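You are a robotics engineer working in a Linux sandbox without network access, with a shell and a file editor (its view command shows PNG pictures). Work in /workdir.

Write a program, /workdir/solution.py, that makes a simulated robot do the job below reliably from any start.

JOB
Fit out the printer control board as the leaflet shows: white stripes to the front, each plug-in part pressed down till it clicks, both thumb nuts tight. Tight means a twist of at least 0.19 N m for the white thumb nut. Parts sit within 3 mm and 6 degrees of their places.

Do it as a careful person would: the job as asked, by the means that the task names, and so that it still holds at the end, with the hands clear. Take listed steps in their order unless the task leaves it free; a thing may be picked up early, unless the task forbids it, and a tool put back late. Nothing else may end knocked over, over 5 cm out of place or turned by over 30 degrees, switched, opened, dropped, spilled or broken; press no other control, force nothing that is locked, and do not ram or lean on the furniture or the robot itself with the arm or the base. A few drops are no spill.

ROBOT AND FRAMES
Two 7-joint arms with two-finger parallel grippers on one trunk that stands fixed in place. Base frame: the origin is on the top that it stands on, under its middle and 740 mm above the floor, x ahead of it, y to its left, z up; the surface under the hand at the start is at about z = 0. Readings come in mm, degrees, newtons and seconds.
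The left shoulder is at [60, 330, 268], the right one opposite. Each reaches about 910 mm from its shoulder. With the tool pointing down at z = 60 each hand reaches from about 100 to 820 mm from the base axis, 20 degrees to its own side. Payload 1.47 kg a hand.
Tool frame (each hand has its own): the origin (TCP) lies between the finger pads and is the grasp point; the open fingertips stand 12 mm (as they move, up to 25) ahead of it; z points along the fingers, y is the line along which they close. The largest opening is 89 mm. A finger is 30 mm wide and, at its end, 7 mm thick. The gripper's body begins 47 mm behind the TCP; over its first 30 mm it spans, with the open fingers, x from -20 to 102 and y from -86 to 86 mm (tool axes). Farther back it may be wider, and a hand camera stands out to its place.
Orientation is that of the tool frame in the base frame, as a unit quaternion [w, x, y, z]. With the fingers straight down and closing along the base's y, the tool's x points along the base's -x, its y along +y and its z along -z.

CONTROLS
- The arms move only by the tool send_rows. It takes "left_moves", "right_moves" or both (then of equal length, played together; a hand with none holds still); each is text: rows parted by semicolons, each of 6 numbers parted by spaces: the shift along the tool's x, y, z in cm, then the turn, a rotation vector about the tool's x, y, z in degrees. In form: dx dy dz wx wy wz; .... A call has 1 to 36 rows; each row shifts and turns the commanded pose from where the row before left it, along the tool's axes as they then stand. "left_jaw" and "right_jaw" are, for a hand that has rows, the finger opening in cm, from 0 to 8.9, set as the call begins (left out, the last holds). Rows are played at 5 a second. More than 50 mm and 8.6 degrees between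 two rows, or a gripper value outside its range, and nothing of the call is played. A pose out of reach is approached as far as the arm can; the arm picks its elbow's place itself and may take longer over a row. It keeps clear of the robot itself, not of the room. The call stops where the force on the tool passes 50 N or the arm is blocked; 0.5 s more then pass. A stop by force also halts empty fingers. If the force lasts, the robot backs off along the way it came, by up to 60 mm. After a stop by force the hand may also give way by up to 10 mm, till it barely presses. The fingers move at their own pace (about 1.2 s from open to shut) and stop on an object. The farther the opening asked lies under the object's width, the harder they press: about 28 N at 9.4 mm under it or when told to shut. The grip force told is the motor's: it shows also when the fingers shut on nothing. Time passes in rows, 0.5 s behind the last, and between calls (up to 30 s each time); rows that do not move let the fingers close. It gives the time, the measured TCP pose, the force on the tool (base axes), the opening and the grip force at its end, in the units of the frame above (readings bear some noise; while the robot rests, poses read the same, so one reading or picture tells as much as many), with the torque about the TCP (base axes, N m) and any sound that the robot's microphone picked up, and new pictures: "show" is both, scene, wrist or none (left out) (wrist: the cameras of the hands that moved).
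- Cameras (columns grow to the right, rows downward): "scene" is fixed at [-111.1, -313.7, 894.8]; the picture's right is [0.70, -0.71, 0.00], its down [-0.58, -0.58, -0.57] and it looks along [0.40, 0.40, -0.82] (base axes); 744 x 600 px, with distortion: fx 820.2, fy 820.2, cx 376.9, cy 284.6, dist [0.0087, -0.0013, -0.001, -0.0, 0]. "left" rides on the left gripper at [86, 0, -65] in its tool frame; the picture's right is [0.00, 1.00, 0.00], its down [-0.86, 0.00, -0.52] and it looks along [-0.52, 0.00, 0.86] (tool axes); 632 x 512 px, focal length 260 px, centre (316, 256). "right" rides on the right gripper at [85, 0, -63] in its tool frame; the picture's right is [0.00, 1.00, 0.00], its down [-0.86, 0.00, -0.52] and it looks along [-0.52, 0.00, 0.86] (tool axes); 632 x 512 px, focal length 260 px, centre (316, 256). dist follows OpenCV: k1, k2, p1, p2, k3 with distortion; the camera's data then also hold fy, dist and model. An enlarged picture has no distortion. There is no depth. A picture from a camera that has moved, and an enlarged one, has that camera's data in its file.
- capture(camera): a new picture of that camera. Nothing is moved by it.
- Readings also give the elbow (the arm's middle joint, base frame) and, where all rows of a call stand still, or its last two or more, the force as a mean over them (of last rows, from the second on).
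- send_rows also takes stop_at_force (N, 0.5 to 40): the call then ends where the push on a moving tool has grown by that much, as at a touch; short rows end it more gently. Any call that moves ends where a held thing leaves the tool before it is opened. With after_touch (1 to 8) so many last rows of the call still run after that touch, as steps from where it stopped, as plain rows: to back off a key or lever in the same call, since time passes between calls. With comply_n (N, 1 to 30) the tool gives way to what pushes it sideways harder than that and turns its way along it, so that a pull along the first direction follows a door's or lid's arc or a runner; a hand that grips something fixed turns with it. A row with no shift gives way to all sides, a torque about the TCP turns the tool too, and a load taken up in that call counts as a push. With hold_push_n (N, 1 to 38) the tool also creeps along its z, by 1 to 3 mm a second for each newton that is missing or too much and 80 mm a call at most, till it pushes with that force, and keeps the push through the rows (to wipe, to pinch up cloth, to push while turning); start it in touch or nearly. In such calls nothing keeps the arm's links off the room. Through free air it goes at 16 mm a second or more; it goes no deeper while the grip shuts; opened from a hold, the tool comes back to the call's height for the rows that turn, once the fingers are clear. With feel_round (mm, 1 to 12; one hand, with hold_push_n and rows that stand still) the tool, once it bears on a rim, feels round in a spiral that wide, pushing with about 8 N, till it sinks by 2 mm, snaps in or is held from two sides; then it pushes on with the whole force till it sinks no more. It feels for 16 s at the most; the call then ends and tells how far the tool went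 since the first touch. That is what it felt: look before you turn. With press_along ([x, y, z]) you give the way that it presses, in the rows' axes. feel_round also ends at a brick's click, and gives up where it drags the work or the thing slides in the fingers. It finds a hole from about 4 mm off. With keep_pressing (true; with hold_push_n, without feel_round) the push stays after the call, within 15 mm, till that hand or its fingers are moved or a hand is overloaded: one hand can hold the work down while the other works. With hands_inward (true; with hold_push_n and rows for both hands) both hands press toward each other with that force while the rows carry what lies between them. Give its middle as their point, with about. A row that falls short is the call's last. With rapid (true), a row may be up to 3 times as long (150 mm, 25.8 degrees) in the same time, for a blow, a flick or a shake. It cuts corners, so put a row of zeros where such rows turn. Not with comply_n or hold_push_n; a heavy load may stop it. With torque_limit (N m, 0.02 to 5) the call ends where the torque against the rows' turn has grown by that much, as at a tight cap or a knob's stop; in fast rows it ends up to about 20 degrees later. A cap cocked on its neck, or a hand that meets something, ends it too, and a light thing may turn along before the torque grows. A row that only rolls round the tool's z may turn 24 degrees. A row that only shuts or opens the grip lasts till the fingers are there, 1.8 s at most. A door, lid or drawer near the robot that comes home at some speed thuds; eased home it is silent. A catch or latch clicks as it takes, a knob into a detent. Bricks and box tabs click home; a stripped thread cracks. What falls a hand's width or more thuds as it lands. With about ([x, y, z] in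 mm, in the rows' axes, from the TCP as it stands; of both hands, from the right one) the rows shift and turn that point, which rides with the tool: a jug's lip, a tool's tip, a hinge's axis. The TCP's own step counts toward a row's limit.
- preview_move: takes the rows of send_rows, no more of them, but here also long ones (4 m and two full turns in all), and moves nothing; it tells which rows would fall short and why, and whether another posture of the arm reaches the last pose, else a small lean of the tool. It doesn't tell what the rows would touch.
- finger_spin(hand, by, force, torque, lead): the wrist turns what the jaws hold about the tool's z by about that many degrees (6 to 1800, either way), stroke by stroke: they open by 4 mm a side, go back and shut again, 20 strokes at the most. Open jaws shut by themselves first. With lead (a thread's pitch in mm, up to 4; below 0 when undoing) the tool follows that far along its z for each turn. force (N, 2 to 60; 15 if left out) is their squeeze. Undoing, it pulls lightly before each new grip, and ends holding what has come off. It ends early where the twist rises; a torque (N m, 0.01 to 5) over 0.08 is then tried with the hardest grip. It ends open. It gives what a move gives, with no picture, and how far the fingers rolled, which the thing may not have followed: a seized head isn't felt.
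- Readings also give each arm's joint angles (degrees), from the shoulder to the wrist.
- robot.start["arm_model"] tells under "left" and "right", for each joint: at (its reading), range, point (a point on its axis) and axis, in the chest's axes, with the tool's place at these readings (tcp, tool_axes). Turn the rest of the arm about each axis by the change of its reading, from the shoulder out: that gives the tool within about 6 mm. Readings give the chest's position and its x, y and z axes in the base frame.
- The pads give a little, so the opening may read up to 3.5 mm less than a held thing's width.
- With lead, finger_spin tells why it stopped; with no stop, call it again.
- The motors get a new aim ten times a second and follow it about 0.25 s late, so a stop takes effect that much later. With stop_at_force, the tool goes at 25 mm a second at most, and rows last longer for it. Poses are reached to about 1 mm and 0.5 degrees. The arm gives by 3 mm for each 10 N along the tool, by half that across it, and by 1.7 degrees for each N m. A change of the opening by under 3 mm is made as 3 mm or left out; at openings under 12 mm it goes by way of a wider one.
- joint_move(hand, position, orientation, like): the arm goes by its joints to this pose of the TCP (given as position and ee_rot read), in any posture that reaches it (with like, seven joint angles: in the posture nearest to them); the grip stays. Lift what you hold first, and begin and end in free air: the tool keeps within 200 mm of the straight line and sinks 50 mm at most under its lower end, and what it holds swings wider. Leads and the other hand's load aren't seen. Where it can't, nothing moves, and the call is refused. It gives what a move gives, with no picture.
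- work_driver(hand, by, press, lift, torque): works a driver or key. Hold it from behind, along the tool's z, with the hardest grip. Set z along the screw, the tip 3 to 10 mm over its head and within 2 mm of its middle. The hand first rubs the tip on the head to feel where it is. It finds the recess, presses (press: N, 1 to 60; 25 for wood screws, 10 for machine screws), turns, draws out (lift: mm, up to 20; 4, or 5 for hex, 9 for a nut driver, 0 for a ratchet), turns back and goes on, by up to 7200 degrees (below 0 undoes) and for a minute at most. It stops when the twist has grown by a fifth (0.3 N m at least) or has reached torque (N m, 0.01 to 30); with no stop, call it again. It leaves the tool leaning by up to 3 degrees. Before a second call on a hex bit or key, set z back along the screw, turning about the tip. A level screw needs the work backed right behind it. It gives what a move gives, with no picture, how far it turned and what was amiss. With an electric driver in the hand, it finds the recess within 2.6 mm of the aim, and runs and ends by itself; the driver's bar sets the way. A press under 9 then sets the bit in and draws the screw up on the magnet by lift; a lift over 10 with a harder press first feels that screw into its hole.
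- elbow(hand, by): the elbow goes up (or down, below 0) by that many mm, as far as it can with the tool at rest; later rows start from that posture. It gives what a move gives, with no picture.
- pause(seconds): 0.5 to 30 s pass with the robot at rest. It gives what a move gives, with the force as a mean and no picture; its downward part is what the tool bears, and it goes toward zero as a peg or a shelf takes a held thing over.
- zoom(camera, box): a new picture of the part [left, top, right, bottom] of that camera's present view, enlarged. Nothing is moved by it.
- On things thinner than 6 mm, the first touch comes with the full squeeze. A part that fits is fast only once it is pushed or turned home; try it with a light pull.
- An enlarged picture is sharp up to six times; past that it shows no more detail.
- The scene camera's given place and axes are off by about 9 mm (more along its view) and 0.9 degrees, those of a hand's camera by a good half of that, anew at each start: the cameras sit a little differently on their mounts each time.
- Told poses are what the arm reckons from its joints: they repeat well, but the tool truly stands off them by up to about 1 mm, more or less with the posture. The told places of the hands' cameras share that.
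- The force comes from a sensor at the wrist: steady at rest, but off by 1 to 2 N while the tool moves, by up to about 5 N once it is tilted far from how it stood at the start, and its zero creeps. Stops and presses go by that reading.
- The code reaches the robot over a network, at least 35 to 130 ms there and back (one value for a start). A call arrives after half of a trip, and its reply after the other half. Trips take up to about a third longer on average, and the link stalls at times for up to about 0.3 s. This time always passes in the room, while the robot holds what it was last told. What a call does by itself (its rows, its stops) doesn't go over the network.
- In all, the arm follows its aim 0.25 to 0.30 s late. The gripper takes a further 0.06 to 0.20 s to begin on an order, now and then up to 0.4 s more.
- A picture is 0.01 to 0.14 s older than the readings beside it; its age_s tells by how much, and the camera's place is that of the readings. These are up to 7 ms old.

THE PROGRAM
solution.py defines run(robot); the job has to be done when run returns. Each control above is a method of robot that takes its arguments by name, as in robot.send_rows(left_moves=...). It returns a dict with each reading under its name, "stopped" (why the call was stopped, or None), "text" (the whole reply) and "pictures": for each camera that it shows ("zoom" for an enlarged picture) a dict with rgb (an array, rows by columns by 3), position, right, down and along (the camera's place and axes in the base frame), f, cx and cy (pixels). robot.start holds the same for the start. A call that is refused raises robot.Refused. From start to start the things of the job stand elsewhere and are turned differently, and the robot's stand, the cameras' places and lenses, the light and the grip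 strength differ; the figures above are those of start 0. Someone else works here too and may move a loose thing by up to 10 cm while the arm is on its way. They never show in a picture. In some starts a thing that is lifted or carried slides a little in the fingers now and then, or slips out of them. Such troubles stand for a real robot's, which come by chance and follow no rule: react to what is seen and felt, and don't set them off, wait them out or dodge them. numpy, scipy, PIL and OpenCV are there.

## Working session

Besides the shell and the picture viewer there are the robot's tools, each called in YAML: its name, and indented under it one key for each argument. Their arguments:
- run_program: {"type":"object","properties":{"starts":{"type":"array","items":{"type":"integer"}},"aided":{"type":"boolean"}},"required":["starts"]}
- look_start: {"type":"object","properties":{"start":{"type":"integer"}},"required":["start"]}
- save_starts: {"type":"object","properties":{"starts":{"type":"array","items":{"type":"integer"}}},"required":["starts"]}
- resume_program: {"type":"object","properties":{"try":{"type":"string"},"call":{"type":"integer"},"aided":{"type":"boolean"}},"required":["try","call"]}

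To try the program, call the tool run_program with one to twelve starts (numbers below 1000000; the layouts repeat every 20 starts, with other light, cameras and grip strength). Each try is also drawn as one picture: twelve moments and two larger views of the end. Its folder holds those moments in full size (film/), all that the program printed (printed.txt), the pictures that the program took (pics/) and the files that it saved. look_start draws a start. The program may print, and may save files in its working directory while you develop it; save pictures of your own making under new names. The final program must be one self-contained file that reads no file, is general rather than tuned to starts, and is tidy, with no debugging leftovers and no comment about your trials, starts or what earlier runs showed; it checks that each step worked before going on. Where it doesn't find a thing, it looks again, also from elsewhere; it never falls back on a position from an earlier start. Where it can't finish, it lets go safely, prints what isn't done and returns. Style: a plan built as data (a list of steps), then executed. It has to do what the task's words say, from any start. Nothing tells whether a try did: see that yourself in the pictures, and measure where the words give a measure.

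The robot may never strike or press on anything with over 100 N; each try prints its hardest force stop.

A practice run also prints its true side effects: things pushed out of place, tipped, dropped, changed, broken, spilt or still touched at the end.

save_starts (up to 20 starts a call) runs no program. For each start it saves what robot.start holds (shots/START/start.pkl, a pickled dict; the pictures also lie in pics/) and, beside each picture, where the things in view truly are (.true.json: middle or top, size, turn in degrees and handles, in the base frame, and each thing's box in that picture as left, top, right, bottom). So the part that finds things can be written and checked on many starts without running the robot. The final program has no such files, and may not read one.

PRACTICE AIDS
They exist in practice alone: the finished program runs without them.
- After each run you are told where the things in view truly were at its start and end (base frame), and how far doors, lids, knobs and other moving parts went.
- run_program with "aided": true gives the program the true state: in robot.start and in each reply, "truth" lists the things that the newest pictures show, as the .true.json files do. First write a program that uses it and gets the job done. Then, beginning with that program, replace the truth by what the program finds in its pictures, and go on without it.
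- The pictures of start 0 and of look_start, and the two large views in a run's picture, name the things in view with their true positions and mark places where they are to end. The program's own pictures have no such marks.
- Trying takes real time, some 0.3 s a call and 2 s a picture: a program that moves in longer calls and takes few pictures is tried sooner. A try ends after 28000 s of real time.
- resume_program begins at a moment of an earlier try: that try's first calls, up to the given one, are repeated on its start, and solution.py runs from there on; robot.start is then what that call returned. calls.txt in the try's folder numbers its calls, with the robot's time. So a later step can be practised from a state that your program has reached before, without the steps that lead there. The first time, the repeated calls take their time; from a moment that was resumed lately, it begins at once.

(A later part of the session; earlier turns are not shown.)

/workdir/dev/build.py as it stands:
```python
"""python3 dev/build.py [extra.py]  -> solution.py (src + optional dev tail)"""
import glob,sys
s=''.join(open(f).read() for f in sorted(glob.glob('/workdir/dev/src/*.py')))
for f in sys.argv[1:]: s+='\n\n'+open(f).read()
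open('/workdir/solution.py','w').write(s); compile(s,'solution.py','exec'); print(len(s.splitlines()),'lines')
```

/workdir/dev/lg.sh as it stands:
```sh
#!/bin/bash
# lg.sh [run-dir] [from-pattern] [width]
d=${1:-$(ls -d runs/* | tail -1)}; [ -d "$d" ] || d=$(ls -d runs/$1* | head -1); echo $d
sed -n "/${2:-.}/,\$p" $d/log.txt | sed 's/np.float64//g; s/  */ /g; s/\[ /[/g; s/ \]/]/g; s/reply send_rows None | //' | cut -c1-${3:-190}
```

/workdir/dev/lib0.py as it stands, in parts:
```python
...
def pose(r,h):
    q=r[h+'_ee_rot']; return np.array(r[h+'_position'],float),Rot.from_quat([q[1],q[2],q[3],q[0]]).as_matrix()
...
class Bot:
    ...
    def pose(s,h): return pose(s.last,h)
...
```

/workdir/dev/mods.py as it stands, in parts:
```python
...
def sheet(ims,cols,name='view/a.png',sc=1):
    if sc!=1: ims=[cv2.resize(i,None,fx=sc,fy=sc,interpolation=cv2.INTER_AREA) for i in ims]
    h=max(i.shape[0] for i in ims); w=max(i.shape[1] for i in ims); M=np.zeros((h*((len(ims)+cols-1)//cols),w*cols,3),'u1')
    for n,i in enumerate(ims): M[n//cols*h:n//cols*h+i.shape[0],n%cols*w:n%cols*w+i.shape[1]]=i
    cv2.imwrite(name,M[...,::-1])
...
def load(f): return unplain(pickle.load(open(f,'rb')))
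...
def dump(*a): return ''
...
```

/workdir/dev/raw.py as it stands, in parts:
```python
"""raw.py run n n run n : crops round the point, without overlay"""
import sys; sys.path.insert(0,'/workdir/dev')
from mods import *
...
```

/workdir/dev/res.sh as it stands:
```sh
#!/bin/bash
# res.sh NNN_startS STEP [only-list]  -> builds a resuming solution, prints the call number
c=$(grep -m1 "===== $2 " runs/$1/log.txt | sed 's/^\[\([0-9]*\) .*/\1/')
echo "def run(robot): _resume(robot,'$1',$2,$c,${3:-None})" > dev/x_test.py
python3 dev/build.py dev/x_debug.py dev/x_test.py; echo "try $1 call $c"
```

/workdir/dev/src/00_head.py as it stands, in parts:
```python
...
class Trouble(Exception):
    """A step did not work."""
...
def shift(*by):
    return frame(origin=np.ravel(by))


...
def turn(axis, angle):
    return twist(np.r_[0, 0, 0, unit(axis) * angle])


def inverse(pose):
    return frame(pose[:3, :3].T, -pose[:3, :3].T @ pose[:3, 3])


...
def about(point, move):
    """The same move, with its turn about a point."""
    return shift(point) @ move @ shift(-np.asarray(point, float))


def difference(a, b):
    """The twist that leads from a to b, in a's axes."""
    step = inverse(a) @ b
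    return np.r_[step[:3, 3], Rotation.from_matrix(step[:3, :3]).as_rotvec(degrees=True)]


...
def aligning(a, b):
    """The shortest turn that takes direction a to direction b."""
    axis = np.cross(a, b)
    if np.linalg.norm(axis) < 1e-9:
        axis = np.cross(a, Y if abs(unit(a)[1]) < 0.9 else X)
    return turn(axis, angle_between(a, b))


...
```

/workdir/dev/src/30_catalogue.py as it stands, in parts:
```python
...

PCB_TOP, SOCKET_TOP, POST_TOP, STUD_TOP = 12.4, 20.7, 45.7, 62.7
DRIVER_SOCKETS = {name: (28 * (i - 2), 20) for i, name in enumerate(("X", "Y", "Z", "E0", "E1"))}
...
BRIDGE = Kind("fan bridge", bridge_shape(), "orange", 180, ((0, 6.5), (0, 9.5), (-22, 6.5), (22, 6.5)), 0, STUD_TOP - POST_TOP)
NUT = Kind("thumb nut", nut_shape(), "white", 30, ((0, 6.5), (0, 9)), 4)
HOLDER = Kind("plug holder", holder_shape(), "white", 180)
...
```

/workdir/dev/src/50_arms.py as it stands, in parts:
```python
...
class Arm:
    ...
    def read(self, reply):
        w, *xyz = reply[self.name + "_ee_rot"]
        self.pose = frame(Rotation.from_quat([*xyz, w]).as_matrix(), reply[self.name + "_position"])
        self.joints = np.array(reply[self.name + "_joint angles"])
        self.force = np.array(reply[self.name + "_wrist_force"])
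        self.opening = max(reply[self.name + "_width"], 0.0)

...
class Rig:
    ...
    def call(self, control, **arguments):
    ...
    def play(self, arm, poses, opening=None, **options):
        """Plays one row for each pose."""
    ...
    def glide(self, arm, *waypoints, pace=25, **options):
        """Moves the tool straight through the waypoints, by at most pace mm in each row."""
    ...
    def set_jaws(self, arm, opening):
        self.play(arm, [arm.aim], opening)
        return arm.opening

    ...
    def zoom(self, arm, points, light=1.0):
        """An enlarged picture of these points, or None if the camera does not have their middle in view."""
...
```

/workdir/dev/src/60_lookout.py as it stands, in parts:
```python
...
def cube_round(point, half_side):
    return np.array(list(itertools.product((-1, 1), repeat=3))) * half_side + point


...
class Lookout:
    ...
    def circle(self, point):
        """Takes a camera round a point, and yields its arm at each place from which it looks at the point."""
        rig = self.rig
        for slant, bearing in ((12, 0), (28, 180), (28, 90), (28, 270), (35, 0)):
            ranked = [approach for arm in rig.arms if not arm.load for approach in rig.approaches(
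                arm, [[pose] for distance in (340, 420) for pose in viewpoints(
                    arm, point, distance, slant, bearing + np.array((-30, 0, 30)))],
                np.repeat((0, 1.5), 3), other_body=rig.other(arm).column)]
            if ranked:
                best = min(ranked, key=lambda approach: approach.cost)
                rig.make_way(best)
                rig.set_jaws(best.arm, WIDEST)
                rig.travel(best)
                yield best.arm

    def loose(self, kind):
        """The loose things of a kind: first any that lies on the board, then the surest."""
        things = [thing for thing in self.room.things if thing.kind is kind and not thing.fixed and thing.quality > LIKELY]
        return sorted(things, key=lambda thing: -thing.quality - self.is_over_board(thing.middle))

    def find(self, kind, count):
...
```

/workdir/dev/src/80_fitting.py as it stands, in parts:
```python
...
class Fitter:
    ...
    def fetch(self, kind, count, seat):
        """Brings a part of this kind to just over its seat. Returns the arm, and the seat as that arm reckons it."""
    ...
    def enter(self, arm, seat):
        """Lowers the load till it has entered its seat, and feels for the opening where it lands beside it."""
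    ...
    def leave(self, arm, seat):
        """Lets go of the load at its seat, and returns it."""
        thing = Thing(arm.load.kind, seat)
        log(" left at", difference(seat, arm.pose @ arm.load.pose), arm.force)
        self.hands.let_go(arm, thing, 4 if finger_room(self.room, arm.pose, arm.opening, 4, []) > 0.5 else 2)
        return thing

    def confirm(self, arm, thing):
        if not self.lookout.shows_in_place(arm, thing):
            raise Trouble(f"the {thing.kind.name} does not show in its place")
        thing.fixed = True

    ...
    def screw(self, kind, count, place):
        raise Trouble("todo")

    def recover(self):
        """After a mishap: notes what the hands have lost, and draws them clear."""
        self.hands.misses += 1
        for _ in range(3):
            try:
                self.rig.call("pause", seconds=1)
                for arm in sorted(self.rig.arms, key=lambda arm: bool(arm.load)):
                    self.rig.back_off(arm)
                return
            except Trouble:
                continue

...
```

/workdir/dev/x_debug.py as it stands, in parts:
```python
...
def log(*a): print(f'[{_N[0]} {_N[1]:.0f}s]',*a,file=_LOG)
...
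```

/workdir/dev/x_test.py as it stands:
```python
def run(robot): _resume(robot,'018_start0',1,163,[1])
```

```bash
cd /workdir && ls runs | tail -30; ls runs/020_start*/dump/*leaflet* ; cat > dev/leaf.py <<'E'
import sys; sys.path.insert(0,'/workdir/dev')
from mods import *
ims=[]
for f in sorted(glob.glob('runs/020_start*/dump/*leaflet*')):
    v=load(f)[0]
    if v is None: continue
    im=(v.rgb*1.0).clip(0,255).astype('u1'); cv2.putText(im,f[9:17],(4,20),0,.55,(255,255,0),2); ims.append(im)
sheet(ims[:6],3)
E
python3 dev/leaf.py
```

```text
005_start0
006_start0
006_start3
007_start12
007_start15
007_start4
008_start15
008_start18
008_start4
009_start0
010_start0
011_start0
012_start0
013_start0
014_start0
015_start0
016_start0
017_start0
018_start0
019_start0
020_start1
020_start10
020_start15
020_start2
020_start4
020_start5
020_start6
020_start7
020_start8
020_start9
runs/020_start1/dump/044_leaflet.pkl
runs/020_start10/dump/049_leaflet.pkl
runs/020_start15/dump/045_leaflet.pkl
runs/020_start4/dump/049_leaflet.pkl
runs/020_start5/dump/056_leaflet.pkl
runs/020_start6/dump/067_leaflet.pkl
runs/020_start8/dump/059_leaflet.pkl
runs/020_start9/dump/045_leaflet.pkl
```

View /workdir/view/a.png

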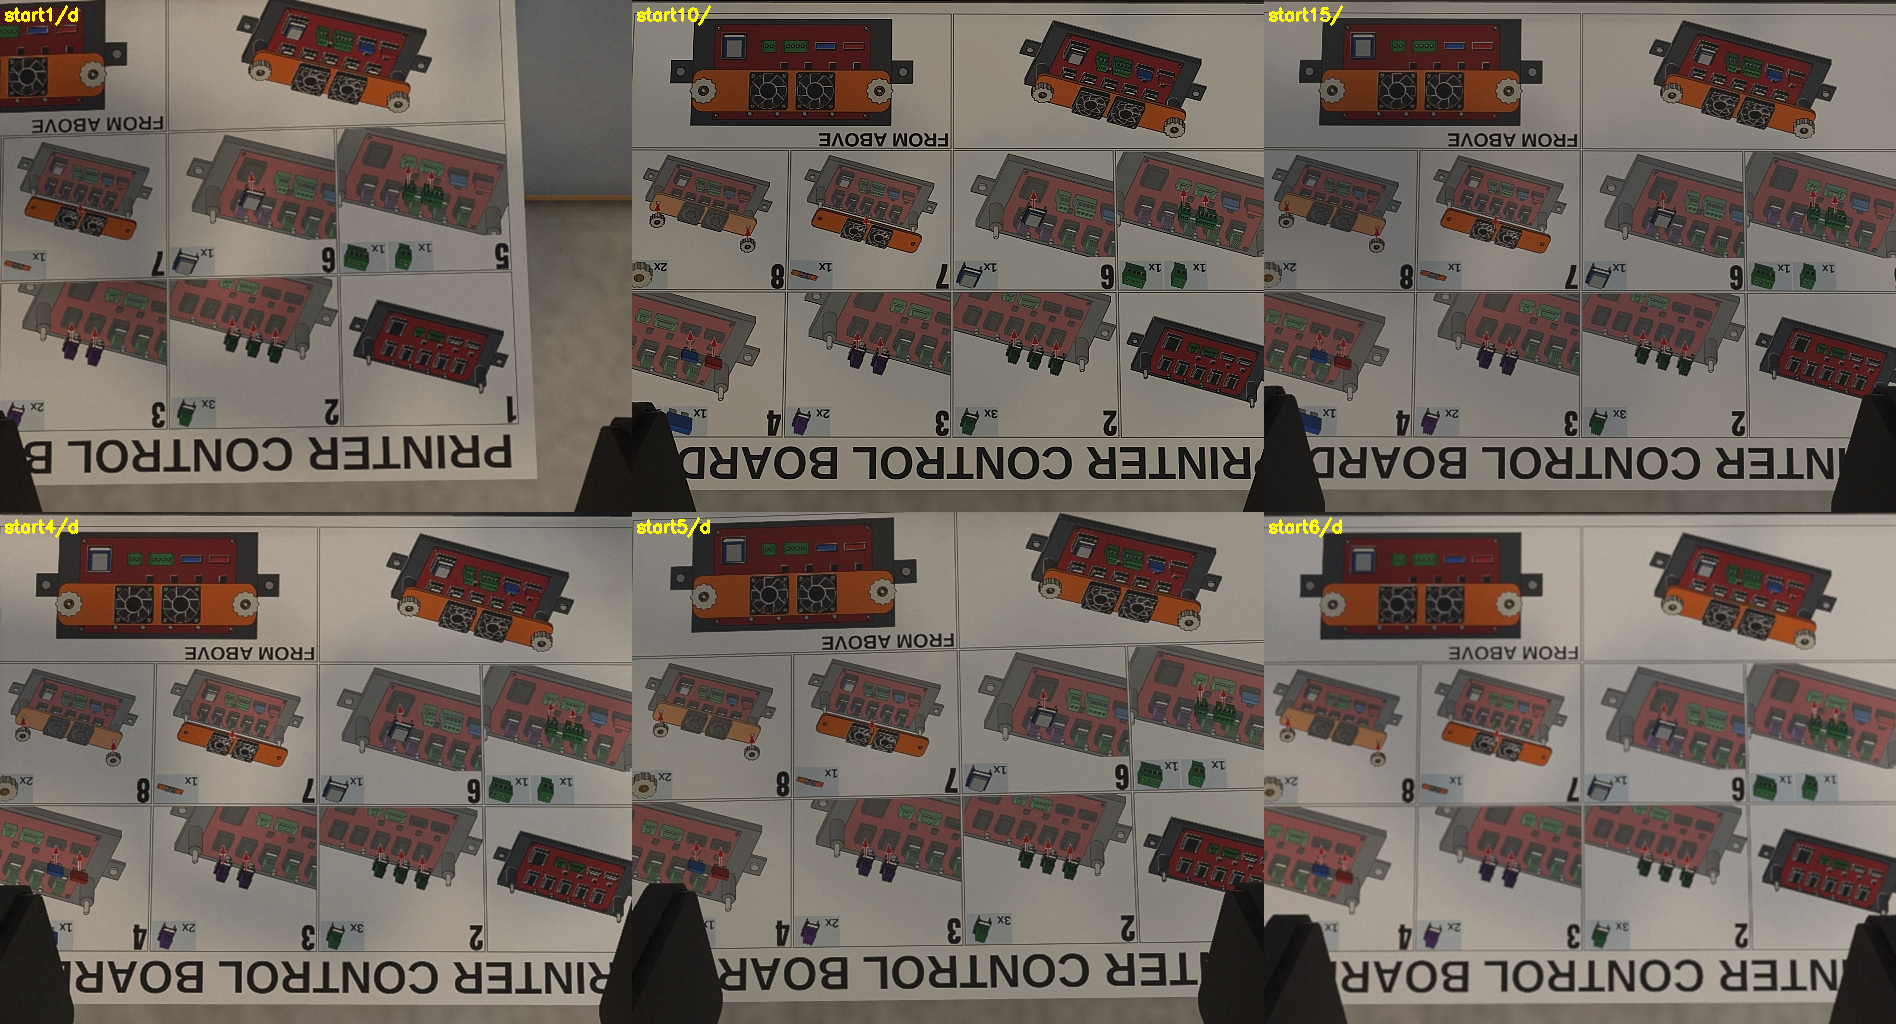

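```bash
cd /workdir && python3 - <<'E'
import re
p='dev/src/30_catalogue.py'; s=open(p).read()
s=s.replace("PCB_TOP, SOCKET_TOP, POST_TOP, STUD_TOP = 12.4, 20.7, 45.7, 62.7","PCB_TOP, SOCKET_TOP, POST_TOP, BRIDGE_TOP, STUD_TOP = 12.4, 20.7, 45.7, 50.5, 62.7")
s=s.replace('((0, 6.5), (0, 9)), 4)','((0, 6.5), (0, 9)), 4, STUD_TOP - BRIDGE_TOP)')
open(p,'w').write(s)
p='dev/src/80_fitting.py'; s=open(p).read()
s=s.replace('''        raise Trouble("todo")
''','''        rig = self.rig
        arm, seat = self.fetch(kind, count, shift(*place, BRIDGE_TOP))
        hold = inverse(arm.load.pose)
        off = lambda: difference(seat, arm.pose @ inverse(hold))
        rig.glide(arm, seat @ shift(0, 0, kind.depth + 2.5) @ hold, pace=3)
        log(" above", off(), arm.force, arm.load.middle, arm.joints)
        for h in (1, 0, -1, -2, -3, -4):
            rig.glide(arm, seat @ shift(0, 0, kind.depth + h) @ hold)
            log("  at", h, off(), arm.force)
            if arm.force[2] > 5: break
        for i in range(8):
            reply = rig.call("finger_spin", hand=arm.name, by=360 if i < 2 else 1800, lead=1, torque=0.25)
            log("  spin", off(), arm.force, arm.opening, arm.joints, reply[arm.name + "_ft_torque"], {k: v for k, v in reply.items() if not k.startswith(("left", "right", "chest", "text"))})
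            dump("look", rig.zoom(arm, cube_round(seat[:3, 3] + Z * 12, 25)))
            if "twist" in reply["text"] or "tight" in reply["text"]: break
        arm.aim = arm.pose
        self.confirm(arm, self.leave(arm, seat))
''')
open(p,'w').write(s)
E
dev/res.sh 018_start0 0 "[10,11,12]"
```

```text
2029 lines
try 018_start0 call 98
```

resume_program:
  try: "018_start0"
  call: 98

```text
start 0: the program ran to its end; ended at 512 s after 93 calls; force stops 0; side effects: none; picture: runs/021_start0/film.png
truly, at the start (base frame, mm): orange fan bridge middle [482.0, -112.0, 8.0], turned 99.0 degrees; green motor driver middle [220.0, 358.0, 7.0], turned 115.0 degrees; green motor driver middle [475.0, 210.0, 7.0], turned -136.0 degrees; green motor driver middle [197.0, 116.0, 7.0], turned 124.0 degrees; purple motor driver middle [229.0, 268.0, 7.0], turned 44.0 degrees; purple motor driver middle [331.0, 261.0, 7.0], turned 2.0 degrees; blue radio module middle [461.0, 280.0, 7.0], turned -16.0 degrees; red fuse middle [232.0, -41.0, 3.0], turned -88.0 degrees; blue fuse middle [180.0, -181.0, 3.0], turned -35.0 degrees; wide terminal block middle [350.0, -211.0, 6.0], turned -106.0 degrees; narrow terminal block middle [289.0, 41.0, 6.0], turned 67.0 degrees; white thumb nut middle [474.0, 41.0, 8.0], turned -113.0 degrees; white thumb nut middle [372.0, -80.0, 8.0], turned -63.0 degrees; white plug holder middle [290.0, -120.0, 5.0], turned -90.0 degrees; clogged drive shaft middle [305.0, -330.0, 39.0], turned -90.0 degrees; orange shaft holder middle [305.0, -330.0, 8.0], turned -90.0 degrees
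truly, at the end (base frame, mm): orange fan bridge middle [375.0, 81.0, 54.0], turned 90.0 degrees; green motor driver middle [220.0, 358.0, 7.0], turned 115.0 degrees; green motor driver middle [475.0, 210.0, 7.0], turned -136.0 degrees; green motor driver middle [197.0, 116.0, 7.0], turned 124.0 degrees; purple motor driver middle [229.0, 268.0, 7.0], turned 44.0 degrees; purple motor driver middle [331.0, 261.0, 7.0], turned 2.0 degrees; blue radio module middle [461.0, 280.0, 7.0], turned -16.0 degrees; red fuse middle [232.0, -41.0, 3.0], turned -88.0 degrees; blue fuse middle [180.0, -181.0, 3.0], turned -35.0 degrees; wide terminal block middle [350.0, -211.0, 6.0], turned -106.0 degrees; narrow terminal block middle [289.0, 41.0, 6.0], turned 67.0 degrees; white thumb nut middle [375.0, 170.0, 58.0], turned 3.0 degrees; white thumb nut middle [375.0, -10.0, 58.0], turned -88.0 degrees; teal filament spool middle [365.0, 435.0, 84.0], turned 0.0 degrees; black thumb nut middle [290.0, -438.0, 64.0], turned -90.0 degrees; small white gear middle [331.0, -500.0, 67.0], turned 0.0 degrees
ok
```

```bash
cd /workdir && dev/lg.sh 021 . 420; ls runs/021_start0 runs/021_start0/dump
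```

```text
runs/021_start0
[98 0s] ===== 10 fan bridge cpu 1 real 25
[100 94s] POSTURE [21. -3.4 21.5 105.7 -14.1 83.7 -36.1] [35.89 -3.11 6.98 105.43 -14.64 84.08 -35.52]
[103 95s] rec 001 1 [482. -113.] -> fan bridge [482. -112.5 7.4] up[-0. 0. 1.] q0.85
[103 95s] pick right [-22. 0. 30.81 180. 0. 0.] [39.8 249.] 6
[106 100s] closed 40.0 [0. -0.3 0.3] [-0.21 0.34 0.41 -0.16 -0.01 0.14]
[108 102s] load 002 [-0.11 -0. -0.24 -0. -0.31 0.] [0.03] 0.71
[113 107s] load 003 [-0.22 0. -0.25 0. 0.06 -0.] [0.02] [0.45 -0. 0.05] 0.9
[114 108s] above [0.22 0.46 19.53 0.11 -0.09 0.24]
[115 110s] in? [0.14 0.04 13.67 0.11 0.07 -0.08] [0. -0.1 -1.1]
[118 113s] pressed [-1.1 -2.8 3.4]
[119 114s] left at [0.33 0.08 0.15 0.11 -0.42 -0.24] [0.2 0.3 1.4]
[122 117s] in place 004 [0.25 -0.19 -0.07 -0.21 -0.04 -0.28] 0.7162162162162162
[122 117s] ===== 11 thumb nut cpu 2 real 38
[127 122s] rec 005 1 [473. 40.] -> thumb nut [473.7 40.6 7.4] up[-0. 0. 1.] q0.94
[127 122s] pick right [0. 0. 31.72 46.59 173.87 0.] [27. 99.5] 6
[130 128s] closed 26.0 [-0.1 0.1 -0.1] [0.02 0.29 -0.16 0.22 -0.07 -0.07]
[132 130s] load 006 [0.25 -0.14 0.11 -0.33 -0.57 -0.] [-0.02] 0.65
[137 135s] load 007 [-0.47 0.27 -0.21 1.3 2.26 0.] [0.01] [0.03 -0.34 0.13] 0.63
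[138 136s] above [-0.05 0.27 15.34 -0.06 -0.31 0.08] [0. -0.1 -0.3] [0.02 -0. 24.59] [49.6 31.4 10.7 96.6 -9.7 52.6 -85.3]
[139 136s] at 1 [-0.01 0.08 13.14 -0.03 -0.2 0.07] [0.1 -0.1 -0.3]
[140 137s] at 0 [-0.01 0.08 12.34 -0.03 -0.2 0.07] [0. -0.1 -0.2]
[141 138s] at -1 [-0.01 0.18 10.74 -0.03 -0.2 0.07] [0. 0. -0.3]
[142 139s] at -2 [-0.11 0.08 9.84 -0.03 -0.2 0.07] [0. 0. -0.4]
[143 140s] at -3 [-0.11 0.08 9.94 -0.03 -0.2 0.07] [0. 0. -0.2]
[144 140s] at -4 [-0.21 0.18 8.74 -0.03 -0.2 0.07] [0. -0.1 -0.2]
[145 160s] reply finger_spin None | fingers rolled: 360.0 / strokes: 3
[145 160s] spin [0.6 0.03 6.66 -5.72 3.32 179.59] [-0.1 -0.2 -0.3] 40.4 [67.4 32.3 -10.5 96.9 4.3 51.3 86.2] [0.01, -0.02, 0.01] {'stopped': None, 'clock': 159.9, 'fingers rolled': 360.0, 'strokes': 3, 'pictures': {}}
[147 189s] reply finger_spin None | fingers rolled: 360.0 / strokes: 4
[147 189s] spin [0.66 -0.47 5.86 -5.05 4.45 179.6] [-0.3 -0.2 -0.1] 40.4 [64.4 32.7 -7. 95.8 2. 52.5 87.7] [0.02, -0.05, 0.01] {'stopped': None, 'clock': 189.3, 'fingers rolled': 360.0, 'strokes': 4, 'pictures': {}}
[149 254s] reply finger_spin None | fingers rolled: 1000.0 / strokes: 7
[149 254s] spin [-0.44 0.04 2.34 -2.2 2.45 78.82] [-0.3 -0.3 0.] 40.4 [85.3 37.8 -33.2 94.9 22.3 55.1 175.7] [0.04, -0.06, 0.01] {'stopped': None, 'clock': 253.8, 'fingers rolled': 1000.0, 'strokes': 7, 'pictures': {}}
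[151 313s] reply finger_spin the twist at the wrist rose to the torque asked for | fingers rolled: 660.0 / strokes: 6 / stopped: the twist at the wrist rose to the torque asked for
[151 313s] spin [0.17 -0.26 -0.95 -3.63 4.16 168.55] [-0.2 -0.3 -0.1] 40.4 [61.8 33.4 -4.1 95.6 1. 52.1 99.1] [0.03, -0.03, 0.01] {'stopped': 'the twist at the wrist rose to the torque asked for', 'clock': 312.7, 'fingers rolled': 660.0, 'strokes': 6, 'pictures': {}}
[152 313s] left at [0.17 -0.26 -0.95 -3.63 4.16 168.55] [-0.2 -0.3 -0.1]
[155 316s] in place 012 [-0.25 0.03 0.22 -0.63 -0.36 -11.59] 0.949238578680203
[155 316s] ===== 12 thumb nut cpu 5 real 130
[160 320s] rec 013 1 [371. -80.] -> thumb nut [371.5 -80.1 7.4] up[0. -0. 1.] q0.86
[161 320s] rec 014 1 [356. -39.] -> radio module [365.7 -25. 13.] up[0.98 -0.13 0.13] q0.04
[161 320s] pick right [0. 0. 31.72 127.28 -127.28 -0.] [27. 99.5] 6
[164 328s] closed 26.4 [-0.1 -0.3 0.] [0.15 -0.46 0.04 -0.07 -0.09 0.23]
[166 329s] load 015 [0. 0.07 0.05 -0.94 -0. -0.] [0.09] 0.84
[171 335s] load 016 [-0. 0.07 -0.03 0.17 0. 0.] [0.03] [-0.01 0.22 -0.07] 0.77
[172 336s] above [-0. -0.29 15.1 0.25 -0.05 -0.] [-0.2 -0.4 -0.1] [-0.35 0. 24.26] [46.3 7.3 -1.2 132. 1.6 40.4 103.9]
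[173 336s] at 1 [-0.27 -0.36 13.9 0.25 -0.05 -0.] [-0.3 -0.4 0.]
[174 337s] at 0 [-0.05 -0.37 12.7 0.25 -0.05 -0.] [-0.4 -0.2 0.]
[175 338s] at -1 [0.17 -0.39 11.5 0.25 -0.05 -0.] [-0.2 -0.3 0.1]
[176 339s] at -2 [0.22 -0.3 10.5 0.25 -0.05 -0.] [-0.2 -0.3 0.]
[177 340s] at -3 [0.12 -0.47 9.3 0.25 -0.05 -0.] [-0.3 -0.3 0.]
[178 340s] at -4 [0.2 -0.52 8.2 0.25 -0.05 -0.] [-0.3 -0.3 -0.1]
[179 368s] reply finger_spin None | fingers rolled: 360.0 / strokes: 3
[179 368s] spin [0.21 -0.53 6.5 -0.19 -0.44 -0.32] [-0.1 -0.4 -0.1] 40.4 [40.4 8.2 4.9 132.6 -0.5 38.6 105.9] [0.04, -0.03, 0.01] {'stopped': None, 'clock': 367.7, 'fingers rolled': 360.0, 'strokes': 3, 'pictures': {}}
[181 396s] reply finger_spin None | fingers rolled: 360.0 / strokes: 3
[181 396s] spin [-0.05 -0.66 5.7 -0.16 -0.95 -0.58] [-0.1 -0.3 -0.1] 40.4 [36.9 8.1 8.4 133.2 -1.4 37.8 107.] [0.03, -0.03, 0.01] {'stopped': None, 'clock': 395.7, 'fingers rolled': 360.0, 'strokes': 3, 'pictures': {}}
[183 459s] reply finger_spin None | fingers rolled: 950.0 / strokes: 6
[183 459s] spin [0.32 -0.12 2.4 0.14 -0.35 -51.] [0. -0.5 0.1] 40.4 [38.4 8.5 7. 133.3 -1.5 37.2 157.6] [0.06, -0.02, 0.02] {'stopped': None, 'clock': 459.1, 'fingers rolled': 950.0, 'strokes': 6, 'pictures': {}}
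[185 506s] reply finger_spin the twist at the wrist rose to the torque asked for | fingers rolled: 491.0 / strokes: 5 / stopped: the twist at the wrist rose to the torque asked for
[185 506s] spin [0.29 -0.39 -0. -0.82 -1.07 17.28] [-0.3 -0.1 -0.2] 39.6 [32.3 9. 13.2 133.2 -3.7 37.1 91.1] [0.0, -0.05, 0.01] {'stopped': 'the twist at the wrist rose to the torque asked for', 'clock': 506.3, 'fingers rolled': 491.0, 'strokes': 5, 'pictures': {}}
[186 506s] left at [0.29 -0.39 -0. -0.82 -1.07 17.28] [-0.3 -0.1 -0.2]
[189 509s] in place 021 [-0.36 -0.37 0.43 -0.38 0.05 -13.07] 0.9540816326530612
[189 509s] ===== 13 END cpu 9 real 205
runs/021_start0:
calls.txt
dump
film
film.png
log.txt
pics
printed.txt
solution.py
start.pkl
state10.pkl
state11.pkl
state12.pkl
state13.pkl

runs/021_start0/dump:
001_rec.pkl
002_sights.pkl
003_sights.pkl
004_sights.pkl
005_rec.pkl
006_sights.pkl
007_sights.pkl
008_look.pkl
009_look.pkl
010_look.pkl
011_look.pkl
012_sights.pkl
013_rec.pkl
014_rec.pkl
015_sights.pkl
016_sights.pkl
017_look.pkl
018_look.pkl
019_look.pkl
020_look.pkl
021_sights.pkl
```

```bash
cd /workdir && python3 - <<'E'
p='dev/src/80_fitting.py'; s=open(p).read()
a=s.index("        rig = self.rig\n        arm, seat = self.fetch(kind, count, shift(*place, BRIDGE_TOP))"); b=s.index("    def recover(self)")
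s=s[:a]+'''        rig = self.rig
        arm, seat = self.fetch(kind, count, shift(*place, BRIDGE_TOP))
        hold = inverse(arm.load.pose)
        off = lambda: difference(seat, arm.pose @ inverse(hold))
        self.enter(arm, seat)
        for h in (-4, -5, -6, -7, -8, -9):
            rig.glide(arm, seat @ shift(0, 0, kind.depth + h) @ hold)
            log("  at", h, off(), arm.force)
            if arm.force[2] > 3: break
        load, arm.load = arm.load, None
        rig.set_jaws(arm, 36)
        upright = about(arm.pose[:3, 3], aligning(arm.pose[:3, 2], -Z)) @ arm.pose
        upright[:2, 3] = seat[:2, 3]
        rig.glide(arm, upright)
        for i in range(8):
            reply = rig.call("finger_spin", hand=arm.name, by=1800, lead=1, torque=0.26)
            log("  spin", off(), arm.force, arm.opening, arm.joints, reply[arm.name + "_ft_torque"])
            if reply["stopped"]: break
        arm.aim = arm.pose
        dump("look", rig.zoom(arm, cube_round(seat[:3, 3] + Z * 12, 25)))
        start = arm.pose
        rig.set_jaws(arm, 0)
        for i in range(30):
            reply = rig.play(arm, [arm.aim @ turn(Z, 1)])
            log("  roll", i + 1, difference(start, arm.pose), reply[arm.name + "_ft_torque"], arm.force, arm.opening)
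            if abs(reply[arm.name + "_ft_torque"][2]) > 0.3: break
        dump("look", rig.zoom(arm, cube_round(seat[:3, 3] + Z * 12, 25)))
        arm.load = load
        self.confirm(arm, self.leave(arm, seat))

'''+s[b:]
open(p,'w').write(s)
E
dev/res.sh 021_start0 11 "[11,12]"; head -5 runs/021_start0/calls.txt; grep -c . runs/021_start0/calls.txt
```

```text
2041 lines
try 021_start0 call 122
1 1.4 s send_rows
2 1.4 s capture
3 2.6 s send_rows
4 2.6 s capture
5 2.7 s capture
191
```

resume_program:
  try: "021_start0"
  call: 122

```text
start 0: the program ran to its end; ended at 529 s after 92 calls; force stops 0; side effects: none; picture: runs/022_start0/film.png
truly, at the start (base frame, mm): orange fan bridge middle [482.0, -112.0, 8.0], turned 99.0 degrees; green motor driver middle [220.0, 358.0, 7.0], turned 115.0 degrees; green motor driver middle [475.0, 210.0, 7.0], turned -136.0 degrees; green motor driver middle [197.0, 116.0, 7.0], turned 124.0 degrees; purple motor driver middle [229.0, 268.0, 7.0], turned 44.0 degrees; purple motor driver middle [331.0, 261.0, 7.0], turned 2.0 degrees; blue radio module middle [461.0, 280.0, 7.0], turned -16.0 degrees; red fuse middle [232.0, -41.0, 3.0], turned -88.0 degrees; blue fuse middle [180.0, -181.0, 3.0], turned -35.0 degrees; wide terminal block middle [350.0, -211.0, 6.0], turned -106.0 degrees; narrow terminal block middle [289.0, 41.0, 6.0], turned 67.0 degrees; white thumb nut middle [474.0, 41.0, 8.0], turned -113.0 degrees; white thumb nut middle [372.0, -80.0, 8.0], turned -63.0 degrees; white plug holder middle [290.0, -120.0, 5.0], turned -90.0 degrees; clogged drive shaft middle [305.0, -330.0, 39.0], turned -90.0 degrees; orange shaft holder middle [305.0, -330.0, 8.0], turned -90.0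 degrees
truly, at the end (base frame, mm): orange fan bridge middle [375.0, 81.0, 54.0], turned 90.0 degrees; green motor driver middle [220.0, 358.0, 7.0], turned 115.0 degrees; green motor driver middle [475.0, 210.0, 7.0], turned -136.0 degrees; green motor driver middle [197.0, 116.0, 7.0], turned 124.0 degrees; purple motor driver middle [229.0, 268.0, 7.0], turned 44.0 degrees; purple motor driver middle [331.0, 261.0, 7.0], turned 2.0 degrees; blue radio module middle [461.0, 280.0, 7.0], turned -16.0 degrees; red fuse middle [232.0, -41.0, 3.0], turned -88.0 degrees; blue fuse middle [180.0, -181.0, 3.0], turned -35.0 degrees; wide terminal block middle [350.0, -211.0, 6.0], turned -106.0 degrees; narrow terminal block middle [289.0, 41.0, 6.0], turned 67.0 degrees; white thumb nut middle [375.0, -10.0, 58.0], turned -155.0 degrees; white thumb nut middle [375.0, 170.0, 58.0], turned -67.0 degrees; teal filament spool middle [365.0, 435.0, 84.0], turned 0.0 degrees; black thumb nut middle [290.0, -438.0, 64.0], turned -90.0 degrees; small white gear middle [331.0, -500.0, 67.0], turned 0.0 degrees
ok
```

```bash
cd /workdir && dev/lg.sh 022 . 220
```

```text
runs/022_start0
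[122 0s] ===== 11 thumb nut cpu 1 real 13
[127 122s] rec 001 1 [473. 40.] -> thumb nut [474. 40.3 7.4] up[-0. 0. 1.] q0.96
[127 122s] pick right [0. 0. 31.72 46.59 173.87 0.] [27. 99.5] 6
[130 128s] closed 26.4 [0.3 0.2 0.3] [-0.26 0.03 0.24 0.18 0.18 -0.05]
[132 130s] load 002 [0.03 -0.02 -0.08 -0.39 -0.67 0.] [-0.04] 0.66
[137 135s] slid? [0.29 0.03 2.59] 0.5774647887323944
[137 135s] load 003 [-1.96 1.13 -2.83 14.5 25.12 -0.] [-0.03] [0.04 -0.14 0.15] 0.19
[137 135s] TROUBLE the thumb nut lies askew in the fingers
[139 143s] put down right [220. 25. 0.32]
[142 149s] reply send_rows stopped in row 10 (right hand): the force on the tool changed by as much as was asked; the commanded pose now lies on the row's line, as far along as the tool got | stopped in row 10 (right han
[149 156s] rec 004 1 [371. -80.] -> thumb nut [371.7 -79.7 7.4] up[-0. -0. 1.] q0.91
[150 156s] rec 005 1 [354. -32.] -> None
[150 156s] pick right [0. 0. 31.72 127.28 127.28 0.] [27. 99.5] 6
[153 163s] closed 26.4 [0.1 -0.2 -0.3] [-0.09 0.77 -0.06 -0.16 -0.02 0.03]
[155 165s] load 006 [0. -0.25 0.07 0.02 -0. -0.] [0.01] 0.64
[160 170s] load 007 [-0. 0.04 -0.03 0.22 0. -0.] [0.04] [0.25 -0.45 -0.1] 0.67
[161 172s] above [-0.08 -0.2 14. -0.13 0.19 -0.1]
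[162 173s] in? [0. 0.11 8.7 -0.28 0.23 -0.1] [-0.4 -0.2 -0.3]
[163 174s] at -4 [-0.15 0.5 7.1 0.04 -0.11 -0.1] [-0.3 1.5 -1.5]
[164 175s] at -5 [-0.15 0.5 7.1 0.04 -0.11 -0.1] [-1. 0.3 -0.2]
[165 176s] at -6 [-0.18 0.41 7.1 -0.11 -0.06 -0.1] [-1.1 -0.8 2.3]
[166 176s] at -7 [-0.18 0.41 7.1 -0.11 -0.06 -0.1] [-1.6 -1.9 4.1]
[169 244s] reply finger_spin None | fingers rolled: 1150.0 / strokes: 7
[169 244s] spin [0.37 0.75 3.7 -0.02 -0.5 109.43] [-0.1 -0.5 0.] 40.4 [80.9 35.1 -27.7 97.2 20. 52. 175.8] [0.06, -0.02, 0.01]
[170 305s] reply finger_spin None | fingers rolled: 900.0 / strokes: 6
[170 305s] spin [0.81 0.74 1.91 -1.04 -0.62 108.92] [-0.3 -0.3 -0.2] 40.4 [83.4 35.6 -30.3 97.8 21.3 51.2 175.7] [0.04, -0.05, 0.01]
[171 329s] reply finger_spin the twist at the wrist rose to the torque asked for | fingers rolled: 110.0 / strokes: 3 / stopped: the twist at the wrist rose to the torque asked for
[171 329s] spin [-0.07 0.74 2. 1.53 -0.67 -141.56] [-0.3 -0.3 -0.2] 39.6 [62.9 31.7 -5.8 98.5 3.5 48.9 77.3] [0.03, -0.05, 0.01]
[174 331s] roll 1 [-0.13 -0.05 0.1 0.11 -0.02 0.59] [0.04, -0.01, 0.25] [-0.2 -1. 0.7] 26.4
[175 332s] roll 2 [-0.13 -0.06 -0. -0.01 0.01 1.28] [0.05, -0.1, 0.31] [0.5 0.5 -0.1] 26.4
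[176 332s] left at [-0.1 0.87 2. 1.53 -0.68 -142.84] [0.5 0.5 -0.1]
[179 335s] in place 010 [-0.06 0.68 0.35 -0.36 -0.67 7.17] 0.919047619047619
[179 335s] ===== 12 thumb nut cpu 12 real 126
[183 338s] rec 011 1 [220. 26.] -> thumb nut [219.7 26.1 7.4] up[0. 0. 1.] q0.86
[183 338s] pick right [0. -0. 31.72 180. 0. 0.] [27. 99.5] 6
[186 344s] closed 26.4 [0.1 -0.3 0.4] [0.34 -0.14 0.44 0.11 -0.11 0.2]
[188 345s] load 012 [0.13 0. -0.17 0. -1.02 -0.] [0.03] 0.88
[192 351s] load 013 [-0.09 -0. -0.04 0. 0.18 0.] [0.04] [-0.03 -0.02 -0.06] 0.69
[193 352s] above [0.06 0.49 15.05 0.07 0.12 0.02]
[194 354s] in? [0.4 0.69 9.75 0.07 0.12 0.02] [-0.3 -0.3 0.]
[195 354s] at -4 [0.27 0.5 8.35 0.07 0.12 0.02] [-0.3 -0.5 -0.2]
[196 355s] at -5 [0.25 -0.02 6.96 -0.07 0.2 0.02] [-1. -1.3 -0.5]
[197 356s] at -6 [0.21 0. 6.95 0.07 0.12 0.02] [-0.7 -0.9 -0.2]
[198 357s] at -7 [0.16 -0.07 6.96 -0.07 0.2 0.02] [-1.2 -1.4 2.6]
[199 358s] at -8 [0.25 -0.02 6.96 -0.07 0.2 0.02] [-2. -2.3 4.9]
[202 422s] reply finger_spin None | fingers rolled: 980.0 / strokes: 6
[202 422s] spin [-0.12 0.52 1.25 -1.19 -0.27 -80.32] [0.1 -0.5 0.1] 40.4 [43.1 9.4 2.1 131.8 0.3 39. 155.4] [0.07, 0.0, 0.01]
[203 485s] reply finger_spin None | fingers rolled: 900.0 / strokes: 6
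[203 485s] spin [0.1 0.03 -1.95 -0.82 -0.69 -80.64] [-0.4 -0.5 0.] 40.4 [40.3 9.7 5.1 132.1 -1.3 38.3 157.1] [0.05, -0.06, 0.01]
[204 521s] reply finger_spin the twist at the wrist rose to the torque asked for | fingers rolled: 284.0 / strokes: 4 / stopped: the twist at the wrist rose to the torque asked for
[204 521s] spin [-0.28 -0.54 -3.45 0.74 -0.57 41.63] [-0.2 -0.2 0.1] 40.4 [27.8 10.1 17.6 132.7 -4.3 37.5 36.9] [0.0, -0.04, 0.01]
[207 523s] roll 1 [-0.1 -0.02 0. -0. 0. 0.57] [0.01, -0.08, 0.24] [1. 0.2 -0.1] 26.0
[208 524s] roll 2 [-0.1 -0.02 0. -0. 0.01 1.38] [0.03, 0.01, 0.32] [0.3 0.1 0.] 26.0
[209 524s] left at [-0.37 -0.59 -3.45 0.73 -0.57 40.25] [0.3 0.1 0.]
[212 526s] in place 016 [-0.13 -0.15 0.22 0.63 -0.42 9.88] 0.930327868852459
[212 526s] ===== 13 END cpu 15 real 218
```

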